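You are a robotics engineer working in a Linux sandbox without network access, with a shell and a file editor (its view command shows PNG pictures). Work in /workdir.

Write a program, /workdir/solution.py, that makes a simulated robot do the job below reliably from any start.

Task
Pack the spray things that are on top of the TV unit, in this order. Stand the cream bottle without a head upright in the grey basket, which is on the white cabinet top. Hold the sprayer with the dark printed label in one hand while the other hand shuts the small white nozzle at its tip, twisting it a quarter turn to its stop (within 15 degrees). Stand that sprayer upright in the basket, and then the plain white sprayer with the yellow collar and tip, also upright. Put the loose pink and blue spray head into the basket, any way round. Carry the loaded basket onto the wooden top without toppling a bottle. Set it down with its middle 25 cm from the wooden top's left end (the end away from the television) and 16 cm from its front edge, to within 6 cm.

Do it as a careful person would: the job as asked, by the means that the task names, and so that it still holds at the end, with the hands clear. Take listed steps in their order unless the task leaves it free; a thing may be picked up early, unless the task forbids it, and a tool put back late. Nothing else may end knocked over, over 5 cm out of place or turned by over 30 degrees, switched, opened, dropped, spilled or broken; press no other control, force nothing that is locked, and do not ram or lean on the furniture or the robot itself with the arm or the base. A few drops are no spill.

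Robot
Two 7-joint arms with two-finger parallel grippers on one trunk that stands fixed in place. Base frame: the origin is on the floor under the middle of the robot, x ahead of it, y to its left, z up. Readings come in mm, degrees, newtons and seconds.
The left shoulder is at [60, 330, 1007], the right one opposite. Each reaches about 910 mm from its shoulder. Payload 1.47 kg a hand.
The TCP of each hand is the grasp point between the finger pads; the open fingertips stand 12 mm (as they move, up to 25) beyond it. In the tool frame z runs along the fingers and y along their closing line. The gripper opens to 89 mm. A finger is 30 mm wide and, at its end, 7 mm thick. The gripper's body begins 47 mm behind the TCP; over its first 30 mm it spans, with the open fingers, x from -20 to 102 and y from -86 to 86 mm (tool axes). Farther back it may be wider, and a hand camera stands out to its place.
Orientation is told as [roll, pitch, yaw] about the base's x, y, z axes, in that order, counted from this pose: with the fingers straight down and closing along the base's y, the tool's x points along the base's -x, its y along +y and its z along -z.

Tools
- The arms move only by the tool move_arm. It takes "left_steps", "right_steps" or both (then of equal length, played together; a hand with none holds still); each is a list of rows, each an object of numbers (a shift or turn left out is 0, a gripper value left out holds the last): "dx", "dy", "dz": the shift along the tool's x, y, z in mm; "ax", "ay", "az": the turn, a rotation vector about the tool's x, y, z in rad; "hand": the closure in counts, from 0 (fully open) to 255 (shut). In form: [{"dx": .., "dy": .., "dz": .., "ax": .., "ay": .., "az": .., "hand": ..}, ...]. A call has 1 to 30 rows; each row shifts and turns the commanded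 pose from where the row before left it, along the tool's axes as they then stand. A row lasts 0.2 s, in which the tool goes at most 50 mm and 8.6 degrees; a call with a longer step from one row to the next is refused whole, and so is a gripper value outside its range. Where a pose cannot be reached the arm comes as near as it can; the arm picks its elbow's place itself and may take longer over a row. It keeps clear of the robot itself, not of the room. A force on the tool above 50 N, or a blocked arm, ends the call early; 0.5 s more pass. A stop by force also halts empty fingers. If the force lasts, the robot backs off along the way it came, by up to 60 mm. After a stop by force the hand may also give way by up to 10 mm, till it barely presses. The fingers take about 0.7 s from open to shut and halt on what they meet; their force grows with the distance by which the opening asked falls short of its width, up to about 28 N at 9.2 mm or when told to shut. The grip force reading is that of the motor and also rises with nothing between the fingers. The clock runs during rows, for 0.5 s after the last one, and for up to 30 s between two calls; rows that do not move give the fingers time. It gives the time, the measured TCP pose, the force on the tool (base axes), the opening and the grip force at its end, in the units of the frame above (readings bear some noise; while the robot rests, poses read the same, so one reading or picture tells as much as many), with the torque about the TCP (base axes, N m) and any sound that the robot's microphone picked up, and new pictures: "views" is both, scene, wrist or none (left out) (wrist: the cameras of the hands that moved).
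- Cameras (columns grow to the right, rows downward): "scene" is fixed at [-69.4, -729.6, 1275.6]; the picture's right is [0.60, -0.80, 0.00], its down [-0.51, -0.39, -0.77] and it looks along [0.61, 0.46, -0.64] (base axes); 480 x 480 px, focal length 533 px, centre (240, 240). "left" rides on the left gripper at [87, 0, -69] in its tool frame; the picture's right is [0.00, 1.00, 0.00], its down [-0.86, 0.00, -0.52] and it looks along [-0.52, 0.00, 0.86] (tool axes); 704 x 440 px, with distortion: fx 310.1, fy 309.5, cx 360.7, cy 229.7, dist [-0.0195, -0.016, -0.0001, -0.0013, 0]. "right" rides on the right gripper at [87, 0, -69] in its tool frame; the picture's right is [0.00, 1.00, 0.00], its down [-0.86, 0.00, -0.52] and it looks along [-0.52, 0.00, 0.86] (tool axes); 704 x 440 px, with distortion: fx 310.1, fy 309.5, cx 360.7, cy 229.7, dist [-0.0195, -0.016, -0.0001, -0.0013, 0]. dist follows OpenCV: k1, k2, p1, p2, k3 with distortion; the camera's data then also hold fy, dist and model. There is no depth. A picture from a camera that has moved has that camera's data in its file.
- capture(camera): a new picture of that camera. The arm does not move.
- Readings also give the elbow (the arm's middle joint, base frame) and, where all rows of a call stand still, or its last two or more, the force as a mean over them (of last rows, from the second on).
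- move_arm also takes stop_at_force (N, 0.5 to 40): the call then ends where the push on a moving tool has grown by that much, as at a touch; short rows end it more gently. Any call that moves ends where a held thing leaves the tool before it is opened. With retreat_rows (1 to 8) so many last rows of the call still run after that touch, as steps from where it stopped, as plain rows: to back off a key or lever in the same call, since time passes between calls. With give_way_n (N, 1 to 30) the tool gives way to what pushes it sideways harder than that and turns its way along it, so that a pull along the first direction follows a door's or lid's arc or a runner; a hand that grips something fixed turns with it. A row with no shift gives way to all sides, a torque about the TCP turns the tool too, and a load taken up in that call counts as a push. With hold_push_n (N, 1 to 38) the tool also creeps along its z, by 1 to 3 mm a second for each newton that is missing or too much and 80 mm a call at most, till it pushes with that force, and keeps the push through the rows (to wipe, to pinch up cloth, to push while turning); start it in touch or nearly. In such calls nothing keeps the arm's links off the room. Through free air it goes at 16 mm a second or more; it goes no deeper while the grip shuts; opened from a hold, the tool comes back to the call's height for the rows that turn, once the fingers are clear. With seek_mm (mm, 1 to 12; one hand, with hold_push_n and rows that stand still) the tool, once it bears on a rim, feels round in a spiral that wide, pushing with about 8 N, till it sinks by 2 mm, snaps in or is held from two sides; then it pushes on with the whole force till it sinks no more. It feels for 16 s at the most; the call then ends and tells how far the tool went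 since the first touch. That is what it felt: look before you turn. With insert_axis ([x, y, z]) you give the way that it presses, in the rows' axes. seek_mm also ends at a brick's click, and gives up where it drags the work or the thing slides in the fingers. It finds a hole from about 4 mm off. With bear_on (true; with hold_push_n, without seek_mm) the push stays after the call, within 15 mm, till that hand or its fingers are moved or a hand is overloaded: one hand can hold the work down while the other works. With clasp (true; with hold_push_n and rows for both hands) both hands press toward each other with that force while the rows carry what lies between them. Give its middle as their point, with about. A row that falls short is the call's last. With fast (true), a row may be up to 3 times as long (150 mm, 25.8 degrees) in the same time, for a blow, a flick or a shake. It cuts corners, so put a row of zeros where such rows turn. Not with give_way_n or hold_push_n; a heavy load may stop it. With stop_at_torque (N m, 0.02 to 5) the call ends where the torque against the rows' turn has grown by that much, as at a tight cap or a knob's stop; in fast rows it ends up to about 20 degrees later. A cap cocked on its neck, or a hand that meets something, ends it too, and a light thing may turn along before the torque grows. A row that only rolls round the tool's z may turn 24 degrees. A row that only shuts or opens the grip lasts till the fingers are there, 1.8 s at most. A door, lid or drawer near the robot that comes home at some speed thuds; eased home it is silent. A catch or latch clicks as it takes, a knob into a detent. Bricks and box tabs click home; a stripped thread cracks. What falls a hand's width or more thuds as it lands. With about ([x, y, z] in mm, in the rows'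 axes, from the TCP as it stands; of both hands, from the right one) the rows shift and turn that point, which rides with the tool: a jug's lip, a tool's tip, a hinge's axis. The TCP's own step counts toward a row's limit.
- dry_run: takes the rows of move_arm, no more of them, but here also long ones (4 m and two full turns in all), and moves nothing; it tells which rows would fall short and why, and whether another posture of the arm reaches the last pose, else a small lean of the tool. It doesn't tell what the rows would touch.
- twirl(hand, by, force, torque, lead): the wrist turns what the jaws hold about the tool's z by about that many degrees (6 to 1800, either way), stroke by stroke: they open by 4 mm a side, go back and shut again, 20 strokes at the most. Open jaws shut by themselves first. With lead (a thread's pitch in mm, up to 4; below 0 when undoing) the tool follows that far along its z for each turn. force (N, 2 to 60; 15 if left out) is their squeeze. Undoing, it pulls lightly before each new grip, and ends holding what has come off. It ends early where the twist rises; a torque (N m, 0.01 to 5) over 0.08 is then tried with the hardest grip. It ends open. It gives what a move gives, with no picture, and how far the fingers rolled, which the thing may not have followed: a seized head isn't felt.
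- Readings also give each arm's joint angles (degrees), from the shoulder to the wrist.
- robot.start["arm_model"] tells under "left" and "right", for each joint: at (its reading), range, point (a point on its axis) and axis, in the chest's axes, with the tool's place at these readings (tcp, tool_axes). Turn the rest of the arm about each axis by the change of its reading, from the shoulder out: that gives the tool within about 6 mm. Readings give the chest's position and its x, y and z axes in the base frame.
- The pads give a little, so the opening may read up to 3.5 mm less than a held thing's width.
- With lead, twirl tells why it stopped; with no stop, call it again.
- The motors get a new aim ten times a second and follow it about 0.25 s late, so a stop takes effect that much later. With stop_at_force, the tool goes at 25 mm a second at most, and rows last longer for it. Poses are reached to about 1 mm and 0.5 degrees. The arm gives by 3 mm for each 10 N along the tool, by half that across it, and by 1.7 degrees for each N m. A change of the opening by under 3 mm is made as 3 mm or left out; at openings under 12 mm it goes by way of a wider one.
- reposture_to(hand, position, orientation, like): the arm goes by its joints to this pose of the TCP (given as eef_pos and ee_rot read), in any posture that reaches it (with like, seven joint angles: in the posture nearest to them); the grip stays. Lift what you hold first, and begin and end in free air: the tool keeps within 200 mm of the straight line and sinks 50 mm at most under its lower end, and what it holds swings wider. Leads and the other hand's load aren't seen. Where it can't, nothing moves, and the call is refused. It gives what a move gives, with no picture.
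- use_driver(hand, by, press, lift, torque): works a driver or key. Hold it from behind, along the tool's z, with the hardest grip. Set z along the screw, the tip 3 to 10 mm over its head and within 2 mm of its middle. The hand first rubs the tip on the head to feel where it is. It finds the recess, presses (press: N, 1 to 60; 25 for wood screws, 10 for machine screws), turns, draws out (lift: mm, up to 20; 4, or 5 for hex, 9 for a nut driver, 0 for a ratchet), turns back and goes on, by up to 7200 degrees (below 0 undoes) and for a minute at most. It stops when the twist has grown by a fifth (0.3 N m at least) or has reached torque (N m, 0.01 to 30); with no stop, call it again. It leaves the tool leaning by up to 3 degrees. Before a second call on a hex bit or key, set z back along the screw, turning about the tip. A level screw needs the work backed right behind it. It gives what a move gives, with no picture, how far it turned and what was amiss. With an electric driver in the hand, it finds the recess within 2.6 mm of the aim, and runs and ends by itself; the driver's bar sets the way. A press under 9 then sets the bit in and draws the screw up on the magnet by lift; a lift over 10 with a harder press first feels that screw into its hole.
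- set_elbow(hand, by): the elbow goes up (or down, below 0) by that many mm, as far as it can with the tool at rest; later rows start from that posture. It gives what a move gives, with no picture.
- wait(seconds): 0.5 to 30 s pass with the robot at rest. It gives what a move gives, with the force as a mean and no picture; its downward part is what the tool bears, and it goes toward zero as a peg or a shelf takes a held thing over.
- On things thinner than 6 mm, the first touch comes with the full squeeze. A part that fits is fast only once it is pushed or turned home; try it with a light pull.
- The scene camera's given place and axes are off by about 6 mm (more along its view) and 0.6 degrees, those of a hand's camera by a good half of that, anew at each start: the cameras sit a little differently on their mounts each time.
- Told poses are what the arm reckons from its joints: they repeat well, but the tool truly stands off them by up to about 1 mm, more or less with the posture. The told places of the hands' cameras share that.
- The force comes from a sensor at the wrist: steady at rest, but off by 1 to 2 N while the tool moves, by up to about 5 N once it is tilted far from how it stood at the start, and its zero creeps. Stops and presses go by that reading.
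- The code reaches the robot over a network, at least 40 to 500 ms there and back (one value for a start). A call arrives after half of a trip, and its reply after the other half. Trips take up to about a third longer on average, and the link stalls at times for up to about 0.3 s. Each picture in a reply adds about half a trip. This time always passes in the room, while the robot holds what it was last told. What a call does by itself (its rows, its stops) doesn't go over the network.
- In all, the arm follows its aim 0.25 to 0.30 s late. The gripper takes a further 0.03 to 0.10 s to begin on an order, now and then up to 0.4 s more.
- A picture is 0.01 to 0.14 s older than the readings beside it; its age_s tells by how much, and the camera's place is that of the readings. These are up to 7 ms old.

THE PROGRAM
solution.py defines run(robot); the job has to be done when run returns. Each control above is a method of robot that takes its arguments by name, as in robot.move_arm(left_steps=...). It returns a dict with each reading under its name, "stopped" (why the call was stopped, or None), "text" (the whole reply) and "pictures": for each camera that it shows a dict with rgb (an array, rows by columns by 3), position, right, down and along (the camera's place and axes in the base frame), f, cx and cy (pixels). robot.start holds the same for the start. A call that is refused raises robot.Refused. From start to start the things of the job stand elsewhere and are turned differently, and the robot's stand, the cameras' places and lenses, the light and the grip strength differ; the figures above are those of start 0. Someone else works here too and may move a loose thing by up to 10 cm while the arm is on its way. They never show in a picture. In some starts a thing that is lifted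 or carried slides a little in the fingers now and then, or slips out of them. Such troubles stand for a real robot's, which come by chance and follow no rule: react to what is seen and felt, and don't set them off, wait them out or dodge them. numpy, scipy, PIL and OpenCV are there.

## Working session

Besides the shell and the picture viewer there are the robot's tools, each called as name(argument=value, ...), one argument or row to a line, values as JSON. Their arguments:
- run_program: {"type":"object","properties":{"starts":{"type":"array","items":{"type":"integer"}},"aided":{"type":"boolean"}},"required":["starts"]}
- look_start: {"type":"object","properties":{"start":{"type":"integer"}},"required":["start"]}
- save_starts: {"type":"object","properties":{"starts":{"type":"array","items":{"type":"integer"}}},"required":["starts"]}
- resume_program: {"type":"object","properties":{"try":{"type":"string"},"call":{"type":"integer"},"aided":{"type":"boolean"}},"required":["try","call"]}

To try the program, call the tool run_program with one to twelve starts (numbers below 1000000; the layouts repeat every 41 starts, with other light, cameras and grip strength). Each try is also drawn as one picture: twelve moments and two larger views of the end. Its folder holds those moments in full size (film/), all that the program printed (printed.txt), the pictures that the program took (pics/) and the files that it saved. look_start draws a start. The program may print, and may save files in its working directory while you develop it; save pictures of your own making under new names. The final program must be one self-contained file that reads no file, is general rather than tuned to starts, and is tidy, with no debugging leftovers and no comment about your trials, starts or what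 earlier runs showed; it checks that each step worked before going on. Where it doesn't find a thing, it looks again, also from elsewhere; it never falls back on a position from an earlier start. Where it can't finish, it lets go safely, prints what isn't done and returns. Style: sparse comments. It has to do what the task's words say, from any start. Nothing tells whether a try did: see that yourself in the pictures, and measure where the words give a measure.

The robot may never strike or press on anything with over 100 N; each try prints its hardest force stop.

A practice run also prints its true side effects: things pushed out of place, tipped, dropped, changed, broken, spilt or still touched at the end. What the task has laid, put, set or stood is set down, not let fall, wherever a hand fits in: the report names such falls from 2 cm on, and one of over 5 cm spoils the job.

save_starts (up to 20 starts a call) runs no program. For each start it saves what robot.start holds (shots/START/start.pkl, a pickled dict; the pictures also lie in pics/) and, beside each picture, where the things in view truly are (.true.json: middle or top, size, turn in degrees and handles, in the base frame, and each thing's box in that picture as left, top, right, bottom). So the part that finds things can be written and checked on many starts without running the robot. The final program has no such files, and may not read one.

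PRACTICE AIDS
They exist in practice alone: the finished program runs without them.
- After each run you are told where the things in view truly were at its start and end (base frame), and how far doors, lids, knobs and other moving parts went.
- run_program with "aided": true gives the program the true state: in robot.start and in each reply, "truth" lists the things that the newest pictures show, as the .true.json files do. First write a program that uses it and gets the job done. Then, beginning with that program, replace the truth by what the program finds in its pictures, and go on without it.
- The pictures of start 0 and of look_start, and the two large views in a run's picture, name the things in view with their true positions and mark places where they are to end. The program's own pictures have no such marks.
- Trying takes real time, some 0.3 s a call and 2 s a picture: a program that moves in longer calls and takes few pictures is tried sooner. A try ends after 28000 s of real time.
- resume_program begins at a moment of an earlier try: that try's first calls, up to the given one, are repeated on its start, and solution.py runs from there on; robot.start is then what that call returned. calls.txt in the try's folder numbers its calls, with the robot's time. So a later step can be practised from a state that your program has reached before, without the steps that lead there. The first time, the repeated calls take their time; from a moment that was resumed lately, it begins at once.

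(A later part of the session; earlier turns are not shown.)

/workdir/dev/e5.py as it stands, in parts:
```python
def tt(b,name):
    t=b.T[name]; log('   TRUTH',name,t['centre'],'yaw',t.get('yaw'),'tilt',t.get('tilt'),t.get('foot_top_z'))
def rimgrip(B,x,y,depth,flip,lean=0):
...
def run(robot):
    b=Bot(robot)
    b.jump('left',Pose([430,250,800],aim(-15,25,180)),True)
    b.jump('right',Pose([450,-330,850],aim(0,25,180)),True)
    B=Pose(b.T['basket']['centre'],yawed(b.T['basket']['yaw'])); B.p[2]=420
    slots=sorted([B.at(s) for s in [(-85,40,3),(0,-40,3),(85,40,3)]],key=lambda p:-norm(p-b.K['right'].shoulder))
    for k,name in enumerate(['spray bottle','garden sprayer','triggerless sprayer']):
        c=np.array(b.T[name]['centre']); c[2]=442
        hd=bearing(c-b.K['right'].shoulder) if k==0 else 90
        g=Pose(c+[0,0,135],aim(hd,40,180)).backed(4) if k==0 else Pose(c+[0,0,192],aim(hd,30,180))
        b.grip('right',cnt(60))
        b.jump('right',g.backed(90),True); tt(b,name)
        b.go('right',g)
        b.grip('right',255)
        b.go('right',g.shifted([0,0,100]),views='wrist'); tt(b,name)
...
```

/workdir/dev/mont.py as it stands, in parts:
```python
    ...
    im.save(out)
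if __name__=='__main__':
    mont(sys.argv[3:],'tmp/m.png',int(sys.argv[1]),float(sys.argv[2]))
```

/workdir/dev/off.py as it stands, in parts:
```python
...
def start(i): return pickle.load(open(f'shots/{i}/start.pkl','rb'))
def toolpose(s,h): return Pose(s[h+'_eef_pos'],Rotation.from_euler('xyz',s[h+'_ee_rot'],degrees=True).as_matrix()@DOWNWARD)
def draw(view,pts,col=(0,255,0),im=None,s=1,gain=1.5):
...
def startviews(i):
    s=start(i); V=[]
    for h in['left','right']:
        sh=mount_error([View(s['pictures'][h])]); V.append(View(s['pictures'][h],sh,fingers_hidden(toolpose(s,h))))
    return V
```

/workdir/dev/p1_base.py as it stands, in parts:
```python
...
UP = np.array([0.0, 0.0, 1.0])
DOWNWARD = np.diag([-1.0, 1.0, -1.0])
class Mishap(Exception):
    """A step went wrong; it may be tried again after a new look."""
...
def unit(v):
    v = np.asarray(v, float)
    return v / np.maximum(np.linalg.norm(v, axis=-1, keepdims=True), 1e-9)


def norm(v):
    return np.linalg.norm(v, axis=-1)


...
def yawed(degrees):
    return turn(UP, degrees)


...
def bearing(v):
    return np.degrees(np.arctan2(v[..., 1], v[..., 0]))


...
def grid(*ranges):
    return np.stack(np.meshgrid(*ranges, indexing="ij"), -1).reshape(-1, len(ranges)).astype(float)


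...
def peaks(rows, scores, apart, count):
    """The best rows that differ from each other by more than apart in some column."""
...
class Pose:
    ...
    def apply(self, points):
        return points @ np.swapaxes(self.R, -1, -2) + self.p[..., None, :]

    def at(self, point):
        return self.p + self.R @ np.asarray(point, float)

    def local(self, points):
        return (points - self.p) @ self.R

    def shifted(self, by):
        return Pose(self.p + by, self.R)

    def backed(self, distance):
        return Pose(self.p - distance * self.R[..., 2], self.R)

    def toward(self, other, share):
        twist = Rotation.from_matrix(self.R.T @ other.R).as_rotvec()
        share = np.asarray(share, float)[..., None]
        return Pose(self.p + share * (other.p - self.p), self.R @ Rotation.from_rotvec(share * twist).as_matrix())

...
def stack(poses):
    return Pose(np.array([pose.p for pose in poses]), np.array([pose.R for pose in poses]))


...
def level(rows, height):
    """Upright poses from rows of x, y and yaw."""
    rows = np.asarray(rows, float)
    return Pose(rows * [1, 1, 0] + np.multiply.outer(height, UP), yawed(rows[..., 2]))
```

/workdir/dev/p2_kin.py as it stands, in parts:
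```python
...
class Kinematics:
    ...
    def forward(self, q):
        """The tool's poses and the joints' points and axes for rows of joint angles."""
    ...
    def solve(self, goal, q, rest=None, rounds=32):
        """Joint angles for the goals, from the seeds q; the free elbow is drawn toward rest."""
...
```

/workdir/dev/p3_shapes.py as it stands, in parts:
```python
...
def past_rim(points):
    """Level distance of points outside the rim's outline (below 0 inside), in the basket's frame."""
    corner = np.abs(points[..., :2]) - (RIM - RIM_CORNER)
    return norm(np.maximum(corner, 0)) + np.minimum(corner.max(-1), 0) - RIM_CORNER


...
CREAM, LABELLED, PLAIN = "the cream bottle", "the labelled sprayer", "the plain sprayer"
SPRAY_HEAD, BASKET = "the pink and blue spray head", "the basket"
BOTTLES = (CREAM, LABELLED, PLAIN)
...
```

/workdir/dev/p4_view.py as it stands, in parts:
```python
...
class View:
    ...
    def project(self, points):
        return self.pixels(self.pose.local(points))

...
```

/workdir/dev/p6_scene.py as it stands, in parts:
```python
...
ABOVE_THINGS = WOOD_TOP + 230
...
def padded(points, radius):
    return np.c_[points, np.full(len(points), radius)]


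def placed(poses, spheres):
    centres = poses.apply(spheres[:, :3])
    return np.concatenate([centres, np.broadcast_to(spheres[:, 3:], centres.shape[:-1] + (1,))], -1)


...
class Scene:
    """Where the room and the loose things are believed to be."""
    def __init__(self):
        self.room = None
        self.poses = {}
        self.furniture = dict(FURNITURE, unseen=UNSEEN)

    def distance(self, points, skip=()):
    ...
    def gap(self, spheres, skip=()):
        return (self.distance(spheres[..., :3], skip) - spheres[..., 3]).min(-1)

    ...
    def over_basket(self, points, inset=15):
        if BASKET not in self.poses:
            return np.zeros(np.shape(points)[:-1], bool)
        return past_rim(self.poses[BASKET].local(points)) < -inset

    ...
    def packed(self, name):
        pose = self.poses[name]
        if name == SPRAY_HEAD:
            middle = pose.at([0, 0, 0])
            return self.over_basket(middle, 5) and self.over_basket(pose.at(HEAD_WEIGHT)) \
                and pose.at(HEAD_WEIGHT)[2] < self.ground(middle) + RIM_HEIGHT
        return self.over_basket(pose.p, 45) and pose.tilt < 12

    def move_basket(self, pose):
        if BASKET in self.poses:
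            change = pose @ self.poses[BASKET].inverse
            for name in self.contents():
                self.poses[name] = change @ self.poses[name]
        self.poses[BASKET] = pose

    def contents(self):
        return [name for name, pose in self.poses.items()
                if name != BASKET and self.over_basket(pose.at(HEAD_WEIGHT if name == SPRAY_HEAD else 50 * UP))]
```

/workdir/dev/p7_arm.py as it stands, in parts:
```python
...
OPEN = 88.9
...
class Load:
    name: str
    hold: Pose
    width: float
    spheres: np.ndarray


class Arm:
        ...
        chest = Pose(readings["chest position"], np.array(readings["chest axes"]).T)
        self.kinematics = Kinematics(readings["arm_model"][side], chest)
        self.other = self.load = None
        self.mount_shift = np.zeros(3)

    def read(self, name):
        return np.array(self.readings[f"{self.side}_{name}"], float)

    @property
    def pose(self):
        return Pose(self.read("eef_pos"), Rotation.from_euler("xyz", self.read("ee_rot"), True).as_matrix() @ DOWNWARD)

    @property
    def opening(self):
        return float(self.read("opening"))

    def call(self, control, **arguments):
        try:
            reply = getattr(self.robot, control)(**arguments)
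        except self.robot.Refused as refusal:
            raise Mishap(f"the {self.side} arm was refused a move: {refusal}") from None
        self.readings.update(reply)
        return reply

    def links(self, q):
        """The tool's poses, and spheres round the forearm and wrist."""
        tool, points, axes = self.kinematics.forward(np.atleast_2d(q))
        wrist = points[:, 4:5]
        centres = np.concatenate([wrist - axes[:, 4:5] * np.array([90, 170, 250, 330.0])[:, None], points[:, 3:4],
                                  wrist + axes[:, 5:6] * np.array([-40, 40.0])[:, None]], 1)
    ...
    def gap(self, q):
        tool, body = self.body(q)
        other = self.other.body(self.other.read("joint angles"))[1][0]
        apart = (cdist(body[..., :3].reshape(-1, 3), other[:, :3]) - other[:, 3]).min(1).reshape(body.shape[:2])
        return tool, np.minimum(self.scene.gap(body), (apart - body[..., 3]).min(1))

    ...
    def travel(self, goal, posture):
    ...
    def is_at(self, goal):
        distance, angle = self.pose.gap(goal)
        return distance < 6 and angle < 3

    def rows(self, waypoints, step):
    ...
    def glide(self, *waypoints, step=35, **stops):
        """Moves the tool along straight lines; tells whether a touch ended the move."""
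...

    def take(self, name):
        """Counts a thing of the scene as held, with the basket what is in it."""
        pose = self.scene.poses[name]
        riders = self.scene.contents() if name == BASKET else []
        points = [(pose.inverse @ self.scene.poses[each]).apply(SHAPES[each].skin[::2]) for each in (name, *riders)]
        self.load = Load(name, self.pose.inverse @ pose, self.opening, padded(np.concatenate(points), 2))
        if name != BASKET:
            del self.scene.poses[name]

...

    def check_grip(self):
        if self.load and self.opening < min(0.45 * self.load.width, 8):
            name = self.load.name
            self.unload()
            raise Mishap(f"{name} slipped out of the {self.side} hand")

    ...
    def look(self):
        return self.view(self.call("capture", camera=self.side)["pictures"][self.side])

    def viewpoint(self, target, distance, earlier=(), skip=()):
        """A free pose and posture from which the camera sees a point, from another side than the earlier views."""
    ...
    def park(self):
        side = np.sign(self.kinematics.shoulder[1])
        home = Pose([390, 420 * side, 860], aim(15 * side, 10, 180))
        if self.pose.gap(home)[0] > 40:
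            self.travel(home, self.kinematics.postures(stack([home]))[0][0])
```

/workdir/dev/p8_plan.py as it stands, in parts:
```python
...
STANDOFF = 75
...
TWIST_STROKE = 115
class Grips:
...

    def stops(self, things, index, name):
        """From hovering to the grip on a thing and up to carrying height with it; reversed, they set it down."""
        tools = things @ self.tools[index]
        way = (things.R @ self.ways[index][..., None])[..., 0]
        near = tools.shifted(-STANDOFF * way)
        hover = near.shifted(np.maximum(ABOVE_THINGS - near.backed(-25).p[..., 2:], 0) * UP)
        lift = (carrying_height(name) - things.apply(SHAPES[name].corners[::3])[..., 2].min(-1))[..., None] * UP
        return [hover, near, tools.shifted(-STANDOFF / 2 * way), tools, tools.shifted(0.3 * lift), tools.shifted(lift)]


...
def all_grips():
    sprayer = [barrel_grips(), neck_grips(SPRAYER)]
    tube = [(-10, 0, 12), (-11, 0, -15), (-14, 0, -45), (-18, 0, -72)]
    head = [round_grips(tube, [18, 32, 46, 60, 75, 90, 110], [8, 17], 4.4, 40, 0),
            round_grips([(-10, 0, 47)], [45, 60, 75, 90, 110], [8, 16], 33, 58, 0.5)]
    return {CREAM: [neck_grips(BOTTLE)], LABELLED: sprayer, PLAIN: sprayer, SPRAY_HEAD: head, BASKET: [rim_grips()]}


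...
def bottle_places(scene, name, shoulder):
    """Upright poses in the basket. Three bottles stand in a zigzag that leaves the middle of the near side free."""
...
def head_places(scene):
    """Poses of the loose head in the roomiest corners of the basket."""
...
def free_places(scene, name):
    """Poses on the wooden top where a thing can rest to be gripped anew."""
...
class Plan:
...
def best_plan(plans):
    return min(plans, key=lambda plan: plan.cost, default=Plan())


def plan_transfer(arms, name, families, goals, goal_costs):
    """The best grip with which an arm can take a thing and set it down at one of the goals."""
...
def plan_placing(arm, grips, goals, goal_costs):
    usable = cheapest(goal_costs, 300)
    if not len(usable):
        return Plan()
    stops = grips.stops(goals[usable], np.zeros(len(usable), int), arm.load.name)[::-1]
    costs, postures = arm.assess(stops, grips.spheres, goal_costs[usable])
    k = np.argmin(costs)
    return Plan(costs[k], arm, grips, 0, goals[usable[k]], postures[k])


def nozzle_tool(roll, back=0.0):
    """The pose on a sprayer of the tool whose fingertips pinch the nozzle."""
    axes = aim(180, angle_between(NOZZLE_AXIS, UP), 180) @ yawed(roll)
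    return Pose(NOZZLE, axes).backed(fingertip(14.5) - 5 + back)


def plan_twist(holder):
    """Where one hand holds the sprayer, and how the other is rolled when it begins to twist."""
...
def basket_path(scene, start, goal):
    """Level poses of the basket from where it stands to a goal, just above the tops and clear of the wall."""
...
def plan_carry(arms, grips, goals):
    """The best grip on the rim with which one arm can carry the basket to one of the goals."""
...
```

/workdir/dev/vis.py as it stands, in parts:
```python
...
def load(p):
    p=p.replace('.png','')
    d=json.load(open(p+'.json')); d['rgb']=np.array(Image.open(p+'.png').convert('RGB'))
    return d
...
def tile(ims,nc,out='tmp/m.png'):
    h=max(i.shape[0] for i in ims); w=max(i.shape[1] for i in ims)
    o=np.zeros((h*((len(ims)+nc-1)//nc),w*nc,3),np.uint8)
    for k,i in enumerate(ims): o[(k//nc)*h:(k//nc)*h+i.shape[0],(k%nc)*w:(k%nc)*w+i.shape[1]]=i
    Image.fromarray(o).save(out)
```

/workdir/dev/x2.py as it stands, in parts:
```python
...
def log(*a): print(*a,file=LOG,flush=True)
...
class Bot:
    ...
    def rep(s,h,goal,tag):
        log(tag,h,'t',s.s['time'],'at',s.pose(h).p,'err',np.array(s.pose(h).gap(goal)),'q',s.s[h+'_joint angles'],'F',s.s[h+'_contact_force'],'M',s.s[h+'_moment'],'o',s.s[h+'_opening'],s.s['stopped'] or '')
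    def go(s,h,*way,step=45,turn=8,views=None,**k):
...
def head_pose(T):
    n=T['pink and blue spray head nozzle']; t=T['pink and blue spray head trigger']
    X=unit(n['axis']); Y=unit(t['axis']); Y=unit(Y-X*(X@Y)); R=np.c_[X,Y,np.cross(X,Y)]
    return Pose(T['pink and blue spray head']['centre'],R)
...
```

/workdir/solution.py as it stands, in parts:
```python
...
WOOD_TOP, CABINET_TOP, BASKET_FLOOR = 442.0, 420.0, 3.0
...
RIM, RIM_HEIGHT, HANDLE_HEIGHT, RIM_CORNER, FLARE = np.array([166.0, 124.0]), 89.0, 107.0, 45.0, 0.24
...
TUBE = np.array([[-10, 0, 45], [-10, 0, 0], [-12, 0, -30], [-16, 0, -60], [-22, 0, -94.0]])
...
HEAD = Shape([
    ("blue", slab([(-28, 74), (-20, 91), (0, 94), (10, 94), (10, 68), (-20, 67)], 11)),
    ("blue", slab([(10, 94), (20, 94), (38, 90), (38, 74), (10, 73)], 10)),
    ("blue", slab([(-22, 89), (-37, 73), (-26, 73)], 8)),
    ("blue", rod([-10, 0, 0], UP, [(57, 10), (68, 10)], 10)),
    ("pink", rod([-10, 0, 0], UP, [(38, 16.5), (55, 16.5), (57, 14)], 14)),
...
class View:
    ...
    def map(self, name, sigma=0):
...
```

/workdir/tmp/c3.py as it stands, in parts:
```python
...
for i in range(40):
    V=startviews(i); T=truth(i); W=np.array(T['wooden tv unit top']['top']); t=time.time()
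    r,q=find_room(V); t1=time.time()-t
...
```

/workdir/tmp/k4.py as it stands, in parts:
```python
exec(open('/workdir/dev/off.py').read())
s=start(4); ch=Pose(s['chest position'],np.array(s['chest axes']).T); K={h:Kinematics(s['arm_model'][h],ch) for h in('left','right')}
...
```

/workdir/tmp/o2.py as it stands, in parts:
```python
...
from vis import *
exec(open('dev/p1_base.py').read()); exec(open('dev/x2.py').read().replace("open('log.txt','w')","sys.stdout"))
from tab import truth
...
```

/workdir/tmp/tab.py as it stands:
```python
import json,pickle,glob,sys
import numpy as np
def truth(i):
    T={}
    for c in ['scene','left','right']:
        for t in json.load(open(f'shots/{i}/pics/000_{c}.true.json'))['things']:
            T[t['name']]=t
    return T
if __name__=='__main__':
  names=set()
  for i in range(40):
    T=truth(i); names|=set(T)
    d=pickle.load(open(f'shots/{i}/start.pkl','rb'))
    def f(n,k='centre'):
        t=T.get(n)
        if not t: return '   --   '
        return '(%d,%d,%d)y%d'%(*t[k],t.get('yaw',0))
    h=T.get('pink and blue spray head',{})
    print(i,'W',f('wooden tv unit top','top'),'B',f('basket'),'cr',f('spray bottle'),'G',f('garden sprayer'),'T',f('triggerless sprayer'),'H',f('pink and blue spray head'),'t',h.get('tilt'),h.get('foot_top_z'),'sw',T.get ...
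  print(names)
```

```bash
cd /workdir; python3 - <<'EOF'
s=open('dev/p7_arm.py').read()
a=s.index('    def take(self'); b=s.index('    def check_grip')
s=s[:a]+'''    @property
    def held(self):
        return self.pose @ self.load.hold

    def take(self, name, way):
        pose = self.scene.poses[name] if name == BASKET else self.scene.poses.pop(name)
        self.load = Load(name, self.pose.inverse @ pose, way, self.opening, padded(SHAPES[name].skin[::2], 2))

    def unload(self):
        self.scene.put(self.load.name, self.held)
        self.scene.unsure.add(self.load.name)
        self.load = None

'''+s[b:]
s=s.replace('''    hold: Pose
    width''','''    hold: Pose
    way: np.ndarray
    width''')
open('dev/p7_arm.py','w').write(s)
s=open('dev/p6_scene.py').read()
s=s.replace('''    def move_basket(self, pose):
        if BASKET in self.poses:
            change = pose @ self.poses[BASKET].inverse
            for name in self.contents():
                self.poses[name] = change @ self.poses[name]
        self.poses[BASKET] = pose
''','''    def put(self, name, pose):
        if name == BASKET and name in self.poses:
            change = pose @ self.poses[BASKET].inverse
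            self.poses.update({each: change @ self.poses[each] for each in self.contents()})
        self.poses[name] = pose
        self.unsure.discard(name)
''').replace('''        self.poses = {}
''','''        self.poses = {}
        self.unsure = set(SHAPES)
''')
open('dev/p6_scene.py','w').write(s)
s=open('dev/p8_plan.py').read()
s=s.replace('''    def stops(self, things''','''    def as_held(self, load):
        """The one grip that a hand has on its load."""
        grip = copy.copy(self)
        grip.tools, grip.ways = stack([load.hold.inverse]), load.way[None]
        return grip

    def stops(self, things''')
s=s.replace('''        return Plan()
    stops = grips''','''        return Plan()
    grips = grips.as_held(arm.load)
    stops = grips''')
open('dev/p8_plan.py','w').write(s)
s=open('dev/p1_base.py').read()
open('dev/p1_base.py','w').write('import copy\n'+s)
EOF
cat > dev/q2_job.py <<'EOF'


# ---------------------------------------------------------------- the job

GOAL = np.array([160.0, -250.0])
TRIES = 8


class Job:
    def __init__(self, robot):
        self.scene, readings = Scene(), dict(robot.start)
        self.arms = left, right = [Arm(robot, readings, self.scene, side) for side in ("left", "right")]
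        left.other, right.other = right, left
        self.lookout = Lookout(self.scene, self.arms)
        self.grips, self.grip_used = all_grips(), None
        self.nozzle_turned, self.nozzle_shut = 0, False

    def holder(self, name):
        return next((arm for arm in self.arms if arm.load and arm.load.name == name), None)

    def repeat(self, attempt, *arguments):
        """Repeats an attempt till it finds its work done."""
        for _ in range(TRIES):
            try:
                if attempt(*arguments):
                    return
            except Mishap as mishap:
                print(f"Trying again: {mishap}.")
        raise Mishap("too many tries")

    def pack(self, name):
        if not self.holder(name):
            self.lookout.find(name)
            if self.scene.packed(name) and not self.needs_twist(name):
                return True
            self.lookout.find(BASKET)
            self.pick(name, self.plan_pick(name))
        if self.needs_twist(name) and self.grip_used is self.grips[name][0]:
            self.shut_nozzle(self.holder(name))
        self.set_down(self.holder(name))
        return False

    def needs_twist(self, name):
        return name == LABELLED and not self.nozzle_shut

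    def basket_places(self, name):
        if name == SPRAY_HEAD:
            return head_places(self.scene)
        return bottle_places(self.scene, name, self.arms[1].kinematics.shoulder)

    def plan_pick(self, name):
        """A grip that serves to pack the thing, or else one to put it where it can be gripped better."""
        arms, families = self.arms, self.grips[name]
        if self.needs_twist(name):
            arms, families = arms[1:], families[:1]
        plan = plan_transfer(arms, name, families, *self.basket_places(name))
        if plan.cost > 12:
            aside = plan_transfer(self.arms, name, self.grips[name], *free_places(self.scene, name))
            aside.cost += 8
            plan = best_plan([plan, aside])
        if plan.cost > 20 and not self.scene.packed(name) and self.make_room(name):
            raise Mishap(f"the basket was in the way of {name}")
        if plan.cost == np.inf:
            self.scene.unsure.add(name)
            raise Mishap(f"no hand can reach {name}")
        return plan

    def make_room(self, name):
        """Moves the basket along the cabinet, away from a thing that it hems in."""
        scene = self.scene
        basket, points = scene.poses[BASKET], scene.poses[name].apply(SHAPES[name].skin)
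        now = past_rim(basket.local(points)).min()
        if not 0 > -now - 40 > -110 or basket.p[2] > CABINET_TOP + 10:
            return False
        goals = scene.room @ level(grid([60, 85], np.arange(190, 400, 30), [90, -90]), CABINET_TOP)
        room = np.array([min(past_rim(goal.local(points)).min(), 110) - norm(goal.p - basket.p) / 10 for goal in goals])
        if room.max() < now + 10:
            return False
        self.move_basket(goals[np.argsort(-room)[:4]])
        return True

    def close_on(self, name, plan, depths=(0,)):
        """Goes to the planned grip, looking at the thing on the way, and shuts the hand on it."""
        arm, grips, planned = plan.arm, plan.grips, self.scene.poses[name]
        arm.other.park()
        arm.grip(grips.opening)
        arm.travel(grips.stops(planned, plan.index, name)[0], plan.posture)
        for stage in ("hover", "near"):
            self.lookout.confirm(name, arm.look())
            hover, near, _, tool = grips.stops(self.scene.poses[name], plan.index, name)[:4]
            distance, angle = near.gap(grips.stops(planned, plan.index, name)[1])
            if distance > 30 or angle > 20 or self.scene.gap(placed(tool, grips.spheres), (name,)) < 0:
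                raise Mishap(f"{name} is not where it was")
            if stage == "near" or norm(hover.p - near.p) < 30:
                break
            arm.glide(near)
        arm.glide(near, tool.toward(near, 0.5))
        touched = arm.glide(tool, step=6, stop_at_force=7)
        if not touched or arm.is_at(tool):
            arm.grip(0)
            if max(0.45 * grips.width, grips.width - 9) < arm.opening < grips.width + 7:
                self.grip_used = grips
                return arm.take(name, grips.ways[plan.index])
        self.scene.unsure.add(name)
        self.withdraw(arm, grips.opening, near, hover)
        raise Mishap(f"the hand did not close well on {name}")

    def withdraw(self, arm, opening, near, hover):
        arm.grip(opening)
        arm.glide(near, hover, step=25)

    def pick(self, name, plan):
        self.close_on(name, plan)
        arm = plan.arm
        arm.glide(plan.grips.as_held(arm.load).stops(arm.held, 0, name)[-1], step=25)

    def plan_set_down(self, arm):
        name = arm.load.name
        plan = Plan() if self.needs_twist(name) else plan_placing(arm, self.grip_used, *self.basket_places(name))
        if plan.cost == np.inf:
            plan = plan_placing(arm, self.grip_used, *free_places(self.scene, name))
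        if plan.cost == np.inf:
            raise Mishap(f"there is no place for {name}")
        return plan

    def set_down(self, arm):
        name, plan = arm.load.name, self.plan_set_down(arm)
        above, basket = plan.grips.stops(plan.goal, 0, name)[-1], self.scene.poses[BASKET]
        arm.other.park()
        arm.travel(above, plan.posture)
        view = arm.look()
        self.lookout.check_hold(arm, [view])
        goal = plan.goal
        if self.scene.over_basket(goal.p):
            self.lookout.confirm(BASKET, view)
            goal = self.scene.poses[BASKET] @ basket.inverse @ goal
        hover, near, _, tool, _, now_above = self.grip_used.as_held(arm.load).stops(goal, 0, name)
        distance, angle = now_above.gap(above)
        if distance > 40 or angle > 12:
            raise Mishap(f"the place for {name} has changed")
        arm.glide(now_above, tool.shifted(18 * UP), step=25)
        touched = arm.glide(tool.shifted(-9 * UP), step=3, stop_at_force=3)
        early = arm.pose.p[2] - tool.p[2]
        if name != SPRAY_HEAD and not (touched and -7 < early < 9):
            arm.glide(now_above, step=25)
            raise Mishap(f"{name} did not come to stand where expected")
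        arm.unload()
        self.withdraw(arm, self.grip_used.opening, near.shifted(early * UP), hover.shifted(early * UP))

    def shut_nozzle(self, holder):
        helper = holder.other
        station, posture, roll, helper_posture = plan_twist(holder)
        holder.travel(station @ holder.load.hold.inverse, posture)
        helper.grip(32)
        helper.travel(holder.held @ nozzle_tool(roll, 60), helper_posture)
        for _ in range(3):
            self.lookout.check_hold(holder, [holder.look(), helper.look()])
            sprayer = holder.held
            helper.glide(sprayer @ nozzle_tool(roll, 60), sprayer @ nozzle_tool(roll, 20))
            try:
                if self.pinch_nozzle(helper, sprayer @ nozzle_tool(roll)):
                    self.twist(helper)
            finally:
                helper.grip(32)
                helper.glide(helper.pose.backed(60), step=20)
            holder.check_grip()
            if self.nozzle_shut:
                return helper.park()
            helper.glide(sprayer @ nozzle_tool(roll, 60))
        raise Mishap("the nozzle did not come to its stop")

    def pinch_nozzle(self, helper, tool):
        """Shuts the fingers on the nozzle; a wider grip is on the head behind it, a narrower one on its very tip."""
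        for _ in range(3):
            if helper.glide(tool, step=5, stop_at_force=6):
                return False
            helper.grip(0)
            if 13 < helper.opening < 16:
                return True
            tool = tool.backed(2.5 if helper.opening > 14.5 else -3)
            helper.grip(32)
        return False

    def twist(self, helper):
        """Turns the nozzle clockwise in small steps till the torque between the hands rises at its stop."""
        start = helper.pose

        def torque():
            helper.call("wait", seconds=0.5)
            return (helper.other.read("moment") - helper.read("moment")) @ start.R[:, 2] / 2

        rest, felt, steps = torque(), [], np.linspace(0, TWIST_STROKE, 12)
        for angle in steps[1:]:
            helper.glide(start @ Pose(np.zeros(3), yawed(angle)))
            felt.append(torque() - rest)
            if helper.opening < 11 or helper.other.opening < 11:
                return
            self.nozzle_turned += steps[1]
            if felt[-1] > (np.median(felt[:-1]) + 0.05 if len(felt) > 3 else 0.14):
                self.nozzle_shut = self.nozzle_turned > 80
                return

    def move_basket(self, goals):
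        plan = plan_carry(self.arms, self.grips[BASKET][0], goals)
        if plan.cost == np.inf:
            self.scene.unsure.add(BASKET)
            raise Mishap("no hand can carry the basket")
        arm, goal = plan.arm, plan.goal
        self.close_on(BASKET, plan)
        try:
            path = basket_path(self.scene, arm.held, goal)
            arm.glide(path[0] @ arm.load.hold.inverse, step=8)
            self.lookout.check_hold(arm, [arm.look()])
            arm.glide(*(path[1:] @ arm.load.hold.inverse), step=18)
            self.lookout.check_hold(arm, [arm.look()])
            arm.glide(path[-1] @ arm.load.hold.inverse, step=8)
        finally:
            self.lower(arm, plan.grips)

    def lower(self, arm, grips):
        """Sets what a hand holds straight down and takes the hand away."""
        if arm.load:
            bottom = arm.held.apply(SHAPES[arm.load.name].corners)[:, 2].min()
            arm.glide(arm.pose.shifted((CABINET_TOP - 15 - bottom) * UP), step=3, stop_at_force=5)
            arm.unload()
        near = arm.pose.backed(STANDOFF)
        self.withdraw(arm, grips.opening, near, near.shifted(max(ABOVE_THINGS + 25 - near.p[2], 0) * UP))

    def deliver(self):
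        scene = self.scene
        self.lookout.find(BASKET)
        basket = scene.room.inverse @ scene.poses[BASKET]
        if norm(basket.p[:2] - GOAL) < 30:
            return True
        self.move_basket(scene.room @ level(grid(GOAL[:1], GOAL[1:], [90, -90]), WOOD_TOP))
        return False

    def tidy_up(self):
        for arm in self.arms:
            try:
                if arm.load:
                    self.set_down(arm)
            except Mishap:
                self.lower(arm, self.grip_used)
            arm.park()

    def work(self):
        """Does the steps in their order, and again what the last look finds undone; returns what is left."""
        steps = [(f"packing {name}", self.pack, name) for name in (*BOTTLES, SPRAY_HEAD)]
        steps.append(("carrying the basket", self.deliver))
        left = [step[0] for step in steps]
        try:
            self.repeat(self.lookout.survey)
            for _ in range(2):
                left = [step[0] for step in steps]
                for _, *step in steps:
                    self.repeat(*step)
                    left.pop(0)
                self.lookout.review()
        except Mishap as mishap:
            print(f"Stopping: {mishap}.")
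        return left + ["shutting the nozzle"] * (not self.nozzle_shut)


def run(robot):
    job = Job(robot)
    left = job.work()
    try:
        job.tidy_up()
    except Mishap as mishap:
        left.append(f"clearing the hands ({mishap})")
    print("Not done: " + ", ".join(left) + "." if left else "All done.")
EOF
cat > dev/fake.py <<'EOF'
# offline kinematic stand-in for the robot, with true places instead of vision
exec(open('/workdir/dev/off.py').read())
def true_poses(T):
    P={}
    for n,k in ((CREAM,'spray bottle'),(LABELLED,'garden sprayer'),(PLAIN,'triggerless sprayer')):
        if k in T: P[n]=Pose(np.array(T[k]['centre'])-[0,0,77],yawed(90))
    P[BASKET]=Pose([*T['basket']['centre'][:2],420],yawed(T['basket']['yaw']))
    return P
def head_truth(T):
    h=T['pink and blue spray head']; n=T.get('pink and blue spray head nozzle'); t=T.get('pink and blue spray head trigger')
    if n and t:
        X=unit(n['axis']); Y=unit(t['axis']); Y=unit(Y-X*(X@Y)); return Pose(h['centre'],np.c_[X,Y,np.cross(X,Y)])
class Fake:
    class Refused(Exception): pass
    def __init__(s,i):
        s.start=start(i); s.s=dict(s.start); s.t=0; s.legs=0; s.worst=99; s.roll=0
    def bind(s,job): s.job=job; s.A={a.side:a for a in job.arms}
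    def setq(s,h,q):
        P=s.A[h].kinematics.forward(q[None])[0][0]
        s.s[h+'_joint angles']=q; s.s[h+'_eef_pos']=P.p; s.s[h+'_ee_rot']=Rotation.from_matrix(P.R@DOWNWARD).as_euler('xyz',True)
    def reply(s,stopped=None): s.s['stopped']=stopped; return dict(s.s)
    def reposture_to(s,hand,position,orientation,like):
        g=Pose([position],[Rotation.from_euler('xyz',orientation,True).as_matrix()@DOWNWARD])
        q,ok=s.A[hand].kinematics.solve(g,[like]); assert ok[0]; s.setq(hand,q[0]); s.legs+=1; s.t+=3; return s.reply()
    def wait(s,seconds): s.t+=seconds; return s.reply()
    def capture(s,camera): return s.reply()
    def move_arm(s,stop_at_force=None,**k):
        (key,rows),=k.items(); h=key.split('_')[0]; a=s.A[h]; P=a.pose; q=a.read('joint angles'); s.t+=.7+.2*len(rows)
        if 'hand' in rows[0]:
            w=OPEN*(1-rows[0]['hand']/255); s.roll=0; s.s[h+'_moment']=np.zeros(3)
            s.s[h+'_opening']=w or (14.5 if a.other.load else s.width); return s.reply()
        for r in rows:
            P=P@Pose([r['dx'],r['dy'],r['dz']],Rotation.from_rotvec([r['ax'],r['ay'],r['az']]).as_matrix())
            q=a.kinematics.solve(stack([P]),[q])[0][0]; s.setq(h,q)
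            if a.other.load and a.opening==14.5:
                s.roll+=np.degrees(r['az']); s.s[h+'_moment']=-P.R[:,2]*2*(0.035+0.007*max(0,s.roll-92))
            if stop_at_force and a.load:
                low=a.held.apply(SHAPES[a.load.name].corners)[:,2].min()
                if low<(a.scene.top if a.load.name==BASKET else a.scene.ground)(a.held.p)+1: return s.reply('force')
        return s.reply()
class Lookout:
    def __init__(s,scene,arms): s.scene,s.arms=scene,arms
    def survey(s):
        s.scene.room=Pose(np.array(s.T['wooden tv unit top']['top'])*[1,1,0]+[-160,281,0],np.eye(3))
        for a,t in zip(s.arms,([170,130,440],[140,-230,480])):
            c,tool,q=a.viewpoint(s.scene.room.at(t),430); a.travel(tool,q)
        for n,p in s.P.items(): s.scene.put(n,p)
        del s.scene.furniture['unseen']; return True
    def find(s,n): s.scene.unsure.discard(n)
    def confirm(s,n,v): pass
    def check_hold(s,a,v): pass
    def review(s): pass
Arm.look=lambda s:None
exec(compile(open('dev/q2_job.py').read(),'dev/q2_job.py','exec'))
GR=all_grips(); all_grips=lambda:GR
def play(i,P=None,verbose=False):
    r=Fake(i); job=Job(r); r.bind(job); T=truth(i); job.lookout.T=T
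    if P is None:
        P=true_poses(T); H=pickle.load(open('tmp/heads.pkl','rb'))[i]; P[SPRAY_HEAD]=Pose(*H)
    job.lookout.P=P; notes=[]; t0=time.time()
    close=job.close_on
    def close_on(name,plan):
        r.width=plan.grips.width; t=job.scene.poses[name]@plan.grips.tools[plan.index]
        notes.append('%s %s w%d c%.1f h%d t%d'%(name.split()[1][:3],plan.arm.side[0],r.width,plan.cost,bearing(t.R[:,2]),180-t.tilt)); return close(name,plan)
    job.close_on=close_on
    left=job.work(); job.tidy_up()
    print(i,left or 'ok','|'.join(notes),'legs',r.legs,'sim %d cpu %d'%(r.t,time.time()-t0),flush=True); return job
if __name__=='__main__':
    for i in map(int,sys.argv[1:]): play(i)
EOF
python3 - <<'EOF'
import sys; sys.argv=['x']
exec(open('/workdir/dev/fake.py').read().replace("__name__=='__main__'","0"))
print({k:[len(g.tools) for g in v] for k,v in GR.items()})
for i in range(40):
    T=truth(i); H=head_truth(T); h=T['pink and blue spray head']
    if H is None: print(i,'no parts',h['yaw'],h['tilt'],[k for k in T if 'pink' in k])
    elif i in (0,1,2,7,10,14,17,23,24): print(i,h['yaw'],h['tilt'],Rotation.from_matrix(H.R).as_euler('ZYX',True),bearing(H.R.T),H.apply(HEAD.corners)[:,2].min().round())
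    for k in('spray bottle','garden sprayer','triggerless sprayer'):
        if k not in T: print(i,'missing',k)
EOF
```

```text
Traceback (most recent call last):
  File "<stdin>", line 2, in <module>
  File "<string>", line 55, in <module>
  File "dev/p8_plan.py", line 82, in all_grips
    head = [round_grips(tube, [18, 32, 46, 60, 75, 90, 110], [8, 17], 4.4, 40, 0),
            ~~~~~~~~~~~^^^^^^^^^^^^^^^^^^^^^^^^^^^^^^^^^^^^^^^^^^^^^^^^^^^^^^^^^^
  File "dev/p8_plan.py", line 63, in round_grips
    tools = Pose(np.array(places)[place.astype(int)], axes).backed(fingertip(width) - depth)
  File "dev/p1_base.py", line 132, in backed
    return Pose(self.p - distance * self.R[..., 2], self.R)
                         ~~~~~~~~~^~~~~~~~~~~~~~~~
ValueError: operands could not be broadcast together with shapes (1344,) (1344,3) 
```

```bash
cd /workdir; sed -i 's/return Pose(self.p - distance \* self.R\[..., 2\], self.R)/return Pose(self.p - np.asarray(distance)[..., None] * self.R[..., 2], self.R)/' dev/p1_base.py
cat > tmp/a2.py <<'EOF'
exec(open('/workdir/dev/fake.py').read().replace("__name__=='__main__'","0"))
print({k:[len(g.tools) for g in v] for k,v in GR.items()})
for i in range(40):
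    T=truth(i); H=head_truth(T); h=T['pink and blue spray head']
    if H is None: print(i,'no parts',h['yaw'],h['tilt'],[k for k in T if 'pink' in k])
    elif i in (0,1,2,7,10,14,17,23,24): print(i,h['yaw'],h['tilt'],Rotation.from_matrix(H.R).as_euler('ZYX',True),bearing(H.R.T),H.apply(HEAD.corners)[:,2].min().round())
    for k in('spray bottle','garden sprayer','triggerless sprayer'):
        if k not in T: print(i,'missing',k)
EOF
python3 tmp/a2.py
```

```text
{'the cream bottle': [144], 'the labelled sprayer': [6, 104], 'the plain sprayer': [6, 104], 'the pink and blue spray head': [1219, 100], 'the basket': [588]}
0 -176.0 96 [ 3.4  1.1 96.4] [  3.4 -76.5 -86.7] 420.0
1 92.0 174 [-87.7  -5.8 180. ] [ -87.7 -177.7  -87.7] 419.0
2 89.0 163 [ -91.2  -17.5 -180. ] [-91.2 178.8 -91.1] 421.0
3 no parts 4.0 174 ['pink and blue spray head']
5 no parts 55.0 174 ['pink and blue spray head', 'pink and blue spray head trigger']
6 no parts 92.0 174 ['pink and blue spray head']
7 no parts 45.0 114 ['pink and blue spray head']
8 no parts 119.0 163 ['pink and blue spray head']
9 no parts 105.0 165 ['pink and blue spray head', 'pink and blue spray head trigger']
10 no parts -90.0 85 ['pink and blue spray head', 'pink and blue spray head nozzle']
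11 no parts -1.0 174 ['pink and blue spray head', 'pink and blue spray head trigger']
12 no parts -162.0 174 ['pink and blue spray head', 'pink and blue spray head trigger']
13 no parts 34.0 152 ['pink and blue spray head']
14 81.0 131 [-99.5 -13.3 132.5] [ -99.5  156.4 -177.6] 421.0
15 no parts 94.0 174 ['pink and blue spray head']
16 no parts 76.0 174 ['pink and blue spray head']
17 no parts 102.0 96 ['pink and blue spray head', 'pink and blue spray head nozzle']
20 no parts -10.0 174 ['pink and blue spray head']
21 no parts 90.0 174 ['pink and blue spray head']
23 no parts 6.0 106 ['pink and blue spray head']
24 -150.0 96 [ 30.2   1.2 -96.6] [ 30.2 -69.6 120.3] 442.0
25 no parts 53.0 152 ['pink and blue spray head']
26 no parts 88.0 174 ['pink and blue spray head', 'pink and blue spray head trigger']
27 no parts -152.0 129 ['pink and blue spray head']
28 no parts -46.0 84 ['pink and blue spray head']
29 no parts 172.0 127 ['pink and blue spray head', 'pink and blue spray head trigger']
30 no parts -17.0 174 ['pink and blue spray head']
31 no parts -7.0 174 ['pink and blue spray head']
32 no parts -2.0 96 ['pink and blue spray head']
33 no parts -88.0 85 ['pink and blue spray head', 'pink and blue spray head nozzle']
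35 no parts 179.0 174 ['pink and blue spray head']
36 no parts 92.0 167 ['pink and blue spray head', 'pink and blue spray head trigger']
37 no parts 68.0 174 ['pink and blue spray head']
39 no parts 129.0 174 ['pink and blue spray head']
```

```bash
cd /workdir; cat > tmp/a3.py <<'EOF'
exec(open('/workdir/dev/off.py').read())
# true head poses from yaw, tilt and z extent; signs settled by the parts' truth or by colour
def cands(h):
    out=[]; ext=h['foot_top_z'][1]-h['foot_top_z'][0]
    pr=grid(np.arange(-60,60.1,.5),np.arange(-180,180,.5)); p,r=np.radians(pr.T)
    e=np.abs(np.degrees(np.arccos(np.cos(p)*np.cos(r)))-h['tilt'])+np.abs(75*abs(np.sin(p))+33*abs(np.cos(p)*np.sin(r))+189*abs(np.cos(p)*np.cos(r))-ext)*.7
    for row in peaks(pr,np.where(e<1.6,-e,-np.inf),[2.5,2.5],24):
        out.append(Pose(h['centre'],Rotation.from_euler('ZYX',[h['yaw']+180,*row],True).as_matrix()))
    return out
H={}; ims=[]
for i in range(40):
    T=truth(i); h=T['pink and blue spray head']; V=startviews(i); C=cands(h)
    def sc(P):
        low=P.apply(HEAD.corners)[:,2].min(); s=-min(abs(low-420),abs(low-442))*.05
        for k,loc in(('nozzle',[43.5,0,82]),('trigger',[24,0,47])):
            t=T.get('pink and blue spray head '+k)
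            if t: s-=norm(P.at(loc)-t['centre'])*.1
        for v in V:
            px=np.clip(v.project(P.apply(np.concatenate([p for n,p in zip(HEAD.names,HEAD.parts) if n=='pink']))),0,[703,439]).astype(int)
            L=v.log[px[:,1],px[:,0]]; s+=np.clip((L[:,0]+L[:,2])/2-L[:,1],0,.3).mean()*3
        return s
    P=max(C,key=sc); H[i]=(P.p,P.R)
    v=max(V,key=lambda v:v.read('visible',v.project(P.apply(HEAD.skin))).mean())
    c=v.project(P.at([0,0,30])); im=cv2.getRectSubPix(v.rgb,(96,96),tuple(map(float,c))); im=cv2.resize(np.clip(im*1.6,0,255).astype(np.uint8),None,fx=2,fy=2,interpolation=cv2.INTER_CUBIC)
    for q in (v.project(P.apply(np.r_[TUBE[-1:],[[48,0,82],[38,0,22],[-37,0,73]]]))-c)*2+95.5: cv2.circle(im,(int(q[0]),int(q[1])),1,(0,255,0),-1)
    cv2.putText(im,str(i),(2,12),0,.45,(255,255,0)); ims.append(im)
pickle.dump(H,open('tmp/heads.pkl','wb')); tile(ims,8)
EOF
python3 tmp/a3.py
```

```text
(no output)
```

View /workdir/tmp/m.png

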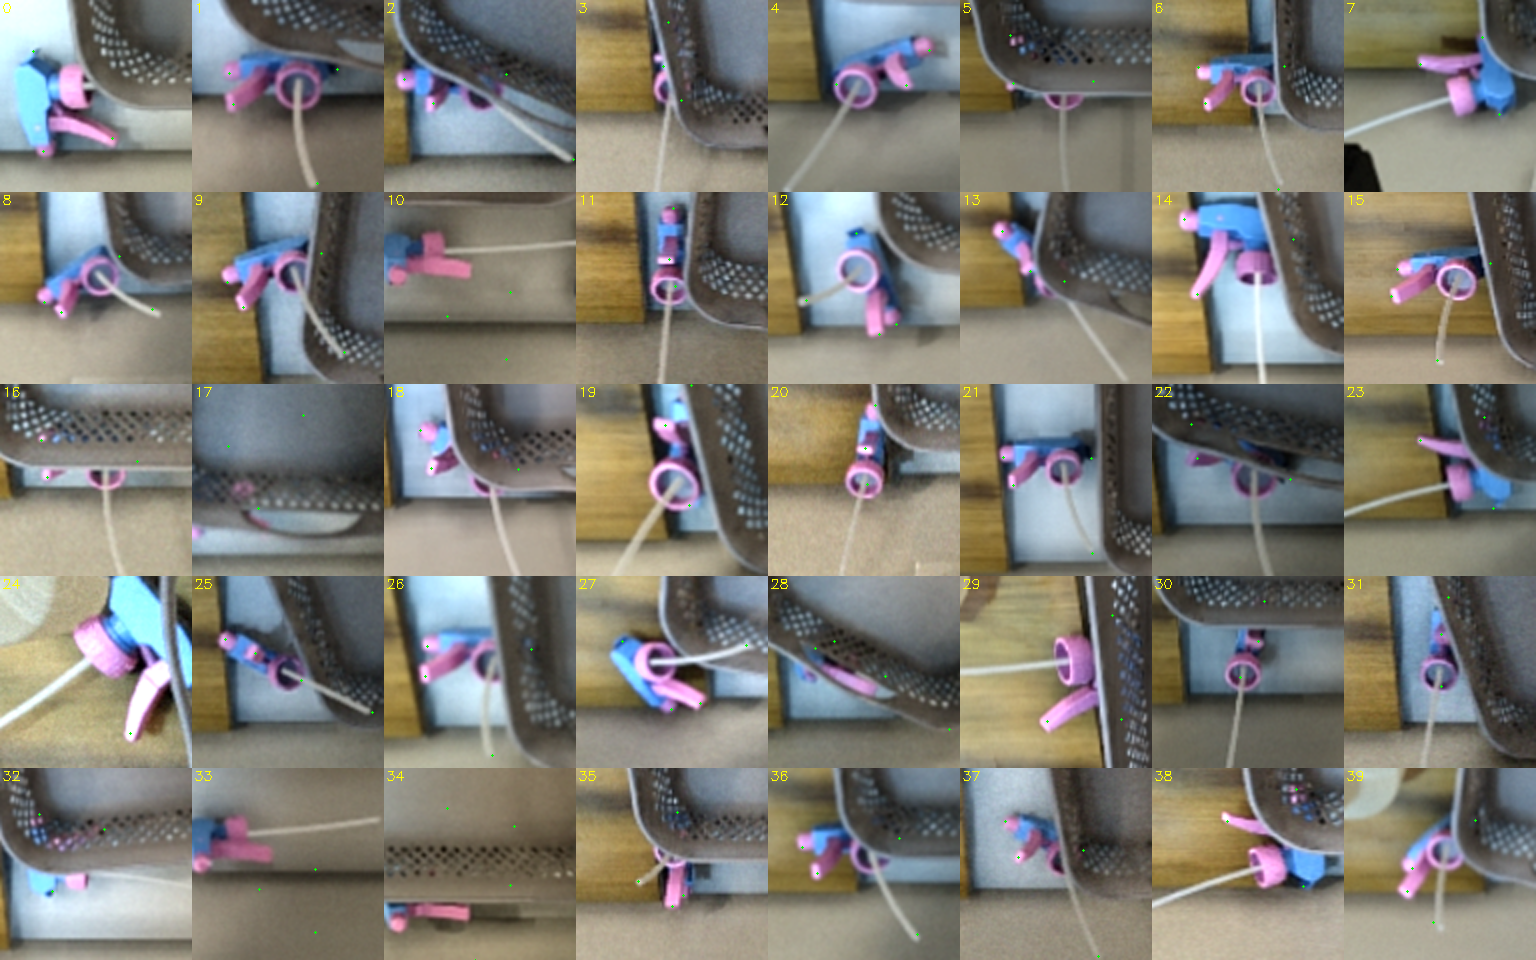

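```bash
cd /workdir; python3 - <<'EOF'
s=open('tmp/a3.py').read()
s=s.replace("""    return out
""","""    if h['tilt']<100:
        for P in list(out): out.append(Pose(P.p,yawed(h['yaw']-bearing(P.R[:,2]))@P.R))
    return out
""").replace("""        return s
""","""            px=np.clip(v.project(P.apply(np.concatenate([p for n,p in zip(HEAD.names,HEAD.parts) if n=='blue']))),0,[703,439]).astype(int)
            L=v.log[px[:,1],px[:,0]]; s+=np.clip(L[:,2]-L[:,0]-.2,0,.3).mean()*3
        R=Pose(np.array(T['wooden tv unit top']['top'])*[1,1,0]+[-160,281,0],np.eye(3)); B=Pose([*T['basket']['centre'][:2],420],yawed(T['basket']['yaw']))
        X=P.apply(HEAD.skin); s-=max(0,R.local(X)[:,0].max()-320)*.1+max(0,-3-(past_rim(B.local(X))+FLARE*(509-X[:,2]))[X[:,2]<505].min())*.1
        return s
""").replace("tile(ims,8)","tile([ims[k] for k in (10,17,28,32,33,34,0,24)],8)")
open('tmp/a3.py','w').write(s)
EOF
python3 tmp/a3.py; timeout 500 python3 dev/fake.py 0 1 2 2>&1 | tail -30
```

```text
Trying again: the cream bottle did not come to stand where expected.
Trying again: the cream bottle did not come to stand where expected.
Trying again: the cream bottle did not come to stand where expected.
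Trying again: the cream bottle did not come to stand where expected.
Trying again: the cream bottle did not come to stand where expected.
Trying again: the cream bottle did not come to stand where expected.
Trying again: the cream bottle did not come to stand where expected.
Trying again: the cream bottle did not come to stand where expected.
Stopping: too many tries.
0 ['packing the cream bottle', 'packing the labelled sprayer', 'packing the plain sprayer', 'packing the pink and blue spray head', 'carrying the basket', 'shutting the nozzle'] cre r w37 c0.1 h30 t35 legs 6 sim 108 cpu 4
Trying again: the cream bottle did not come to stand where expected.
Trying again: the cream bottle did not come to stand where expected.
Trying again: the cream bottle did not come to stand where expected.
Trying again: the cream bottle did not come to stand where expected.
Trying again: the cream bottle did not come to stand where expected.
Trying again: the cream bottle did not come to stand where expected.
Trying again: the cream bottle did not come to stand where expected.
Trying again: the cream bottle did not come to stand where expected.
Stopping: too many tries.
1 ['packing the cream bottle', 'packing the labelled sprayer', 'packing the plain sprayer', 'packing the pink and blue spray head', 'carrying the basket', 'shutting the nozzle'] cre r w37 c0.1 h-90 t35 legs 7 sim 111 cpu 4
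Trying again: the cream bottle did not come to stand where expected.
Trying again: the cream bottle did not come to stand where expected.
Trying again: the cream bottle did not come to stand where expected.
Trying again: the cream bottle did not come to stand where expected.
Trying again: the cream bottle did not come to stand where expected.
Trying again: the cream bottle did not come to stand where expected.
Trying again: the cream bottle did not come to stand where expected.
Trying again: the cream bottle did not come to stand where expected.
Stopping: too many tries.
2 ['packing the cream bottle', 'packing the labelled sprayer', 'packing the plain sprayer', 'packing the pink and blue spray head', 'carrying the basket', 'shutting the nozzle'] cre r w37 c0.1 h0 t35 legs 6 sim 108 cpu 4
```

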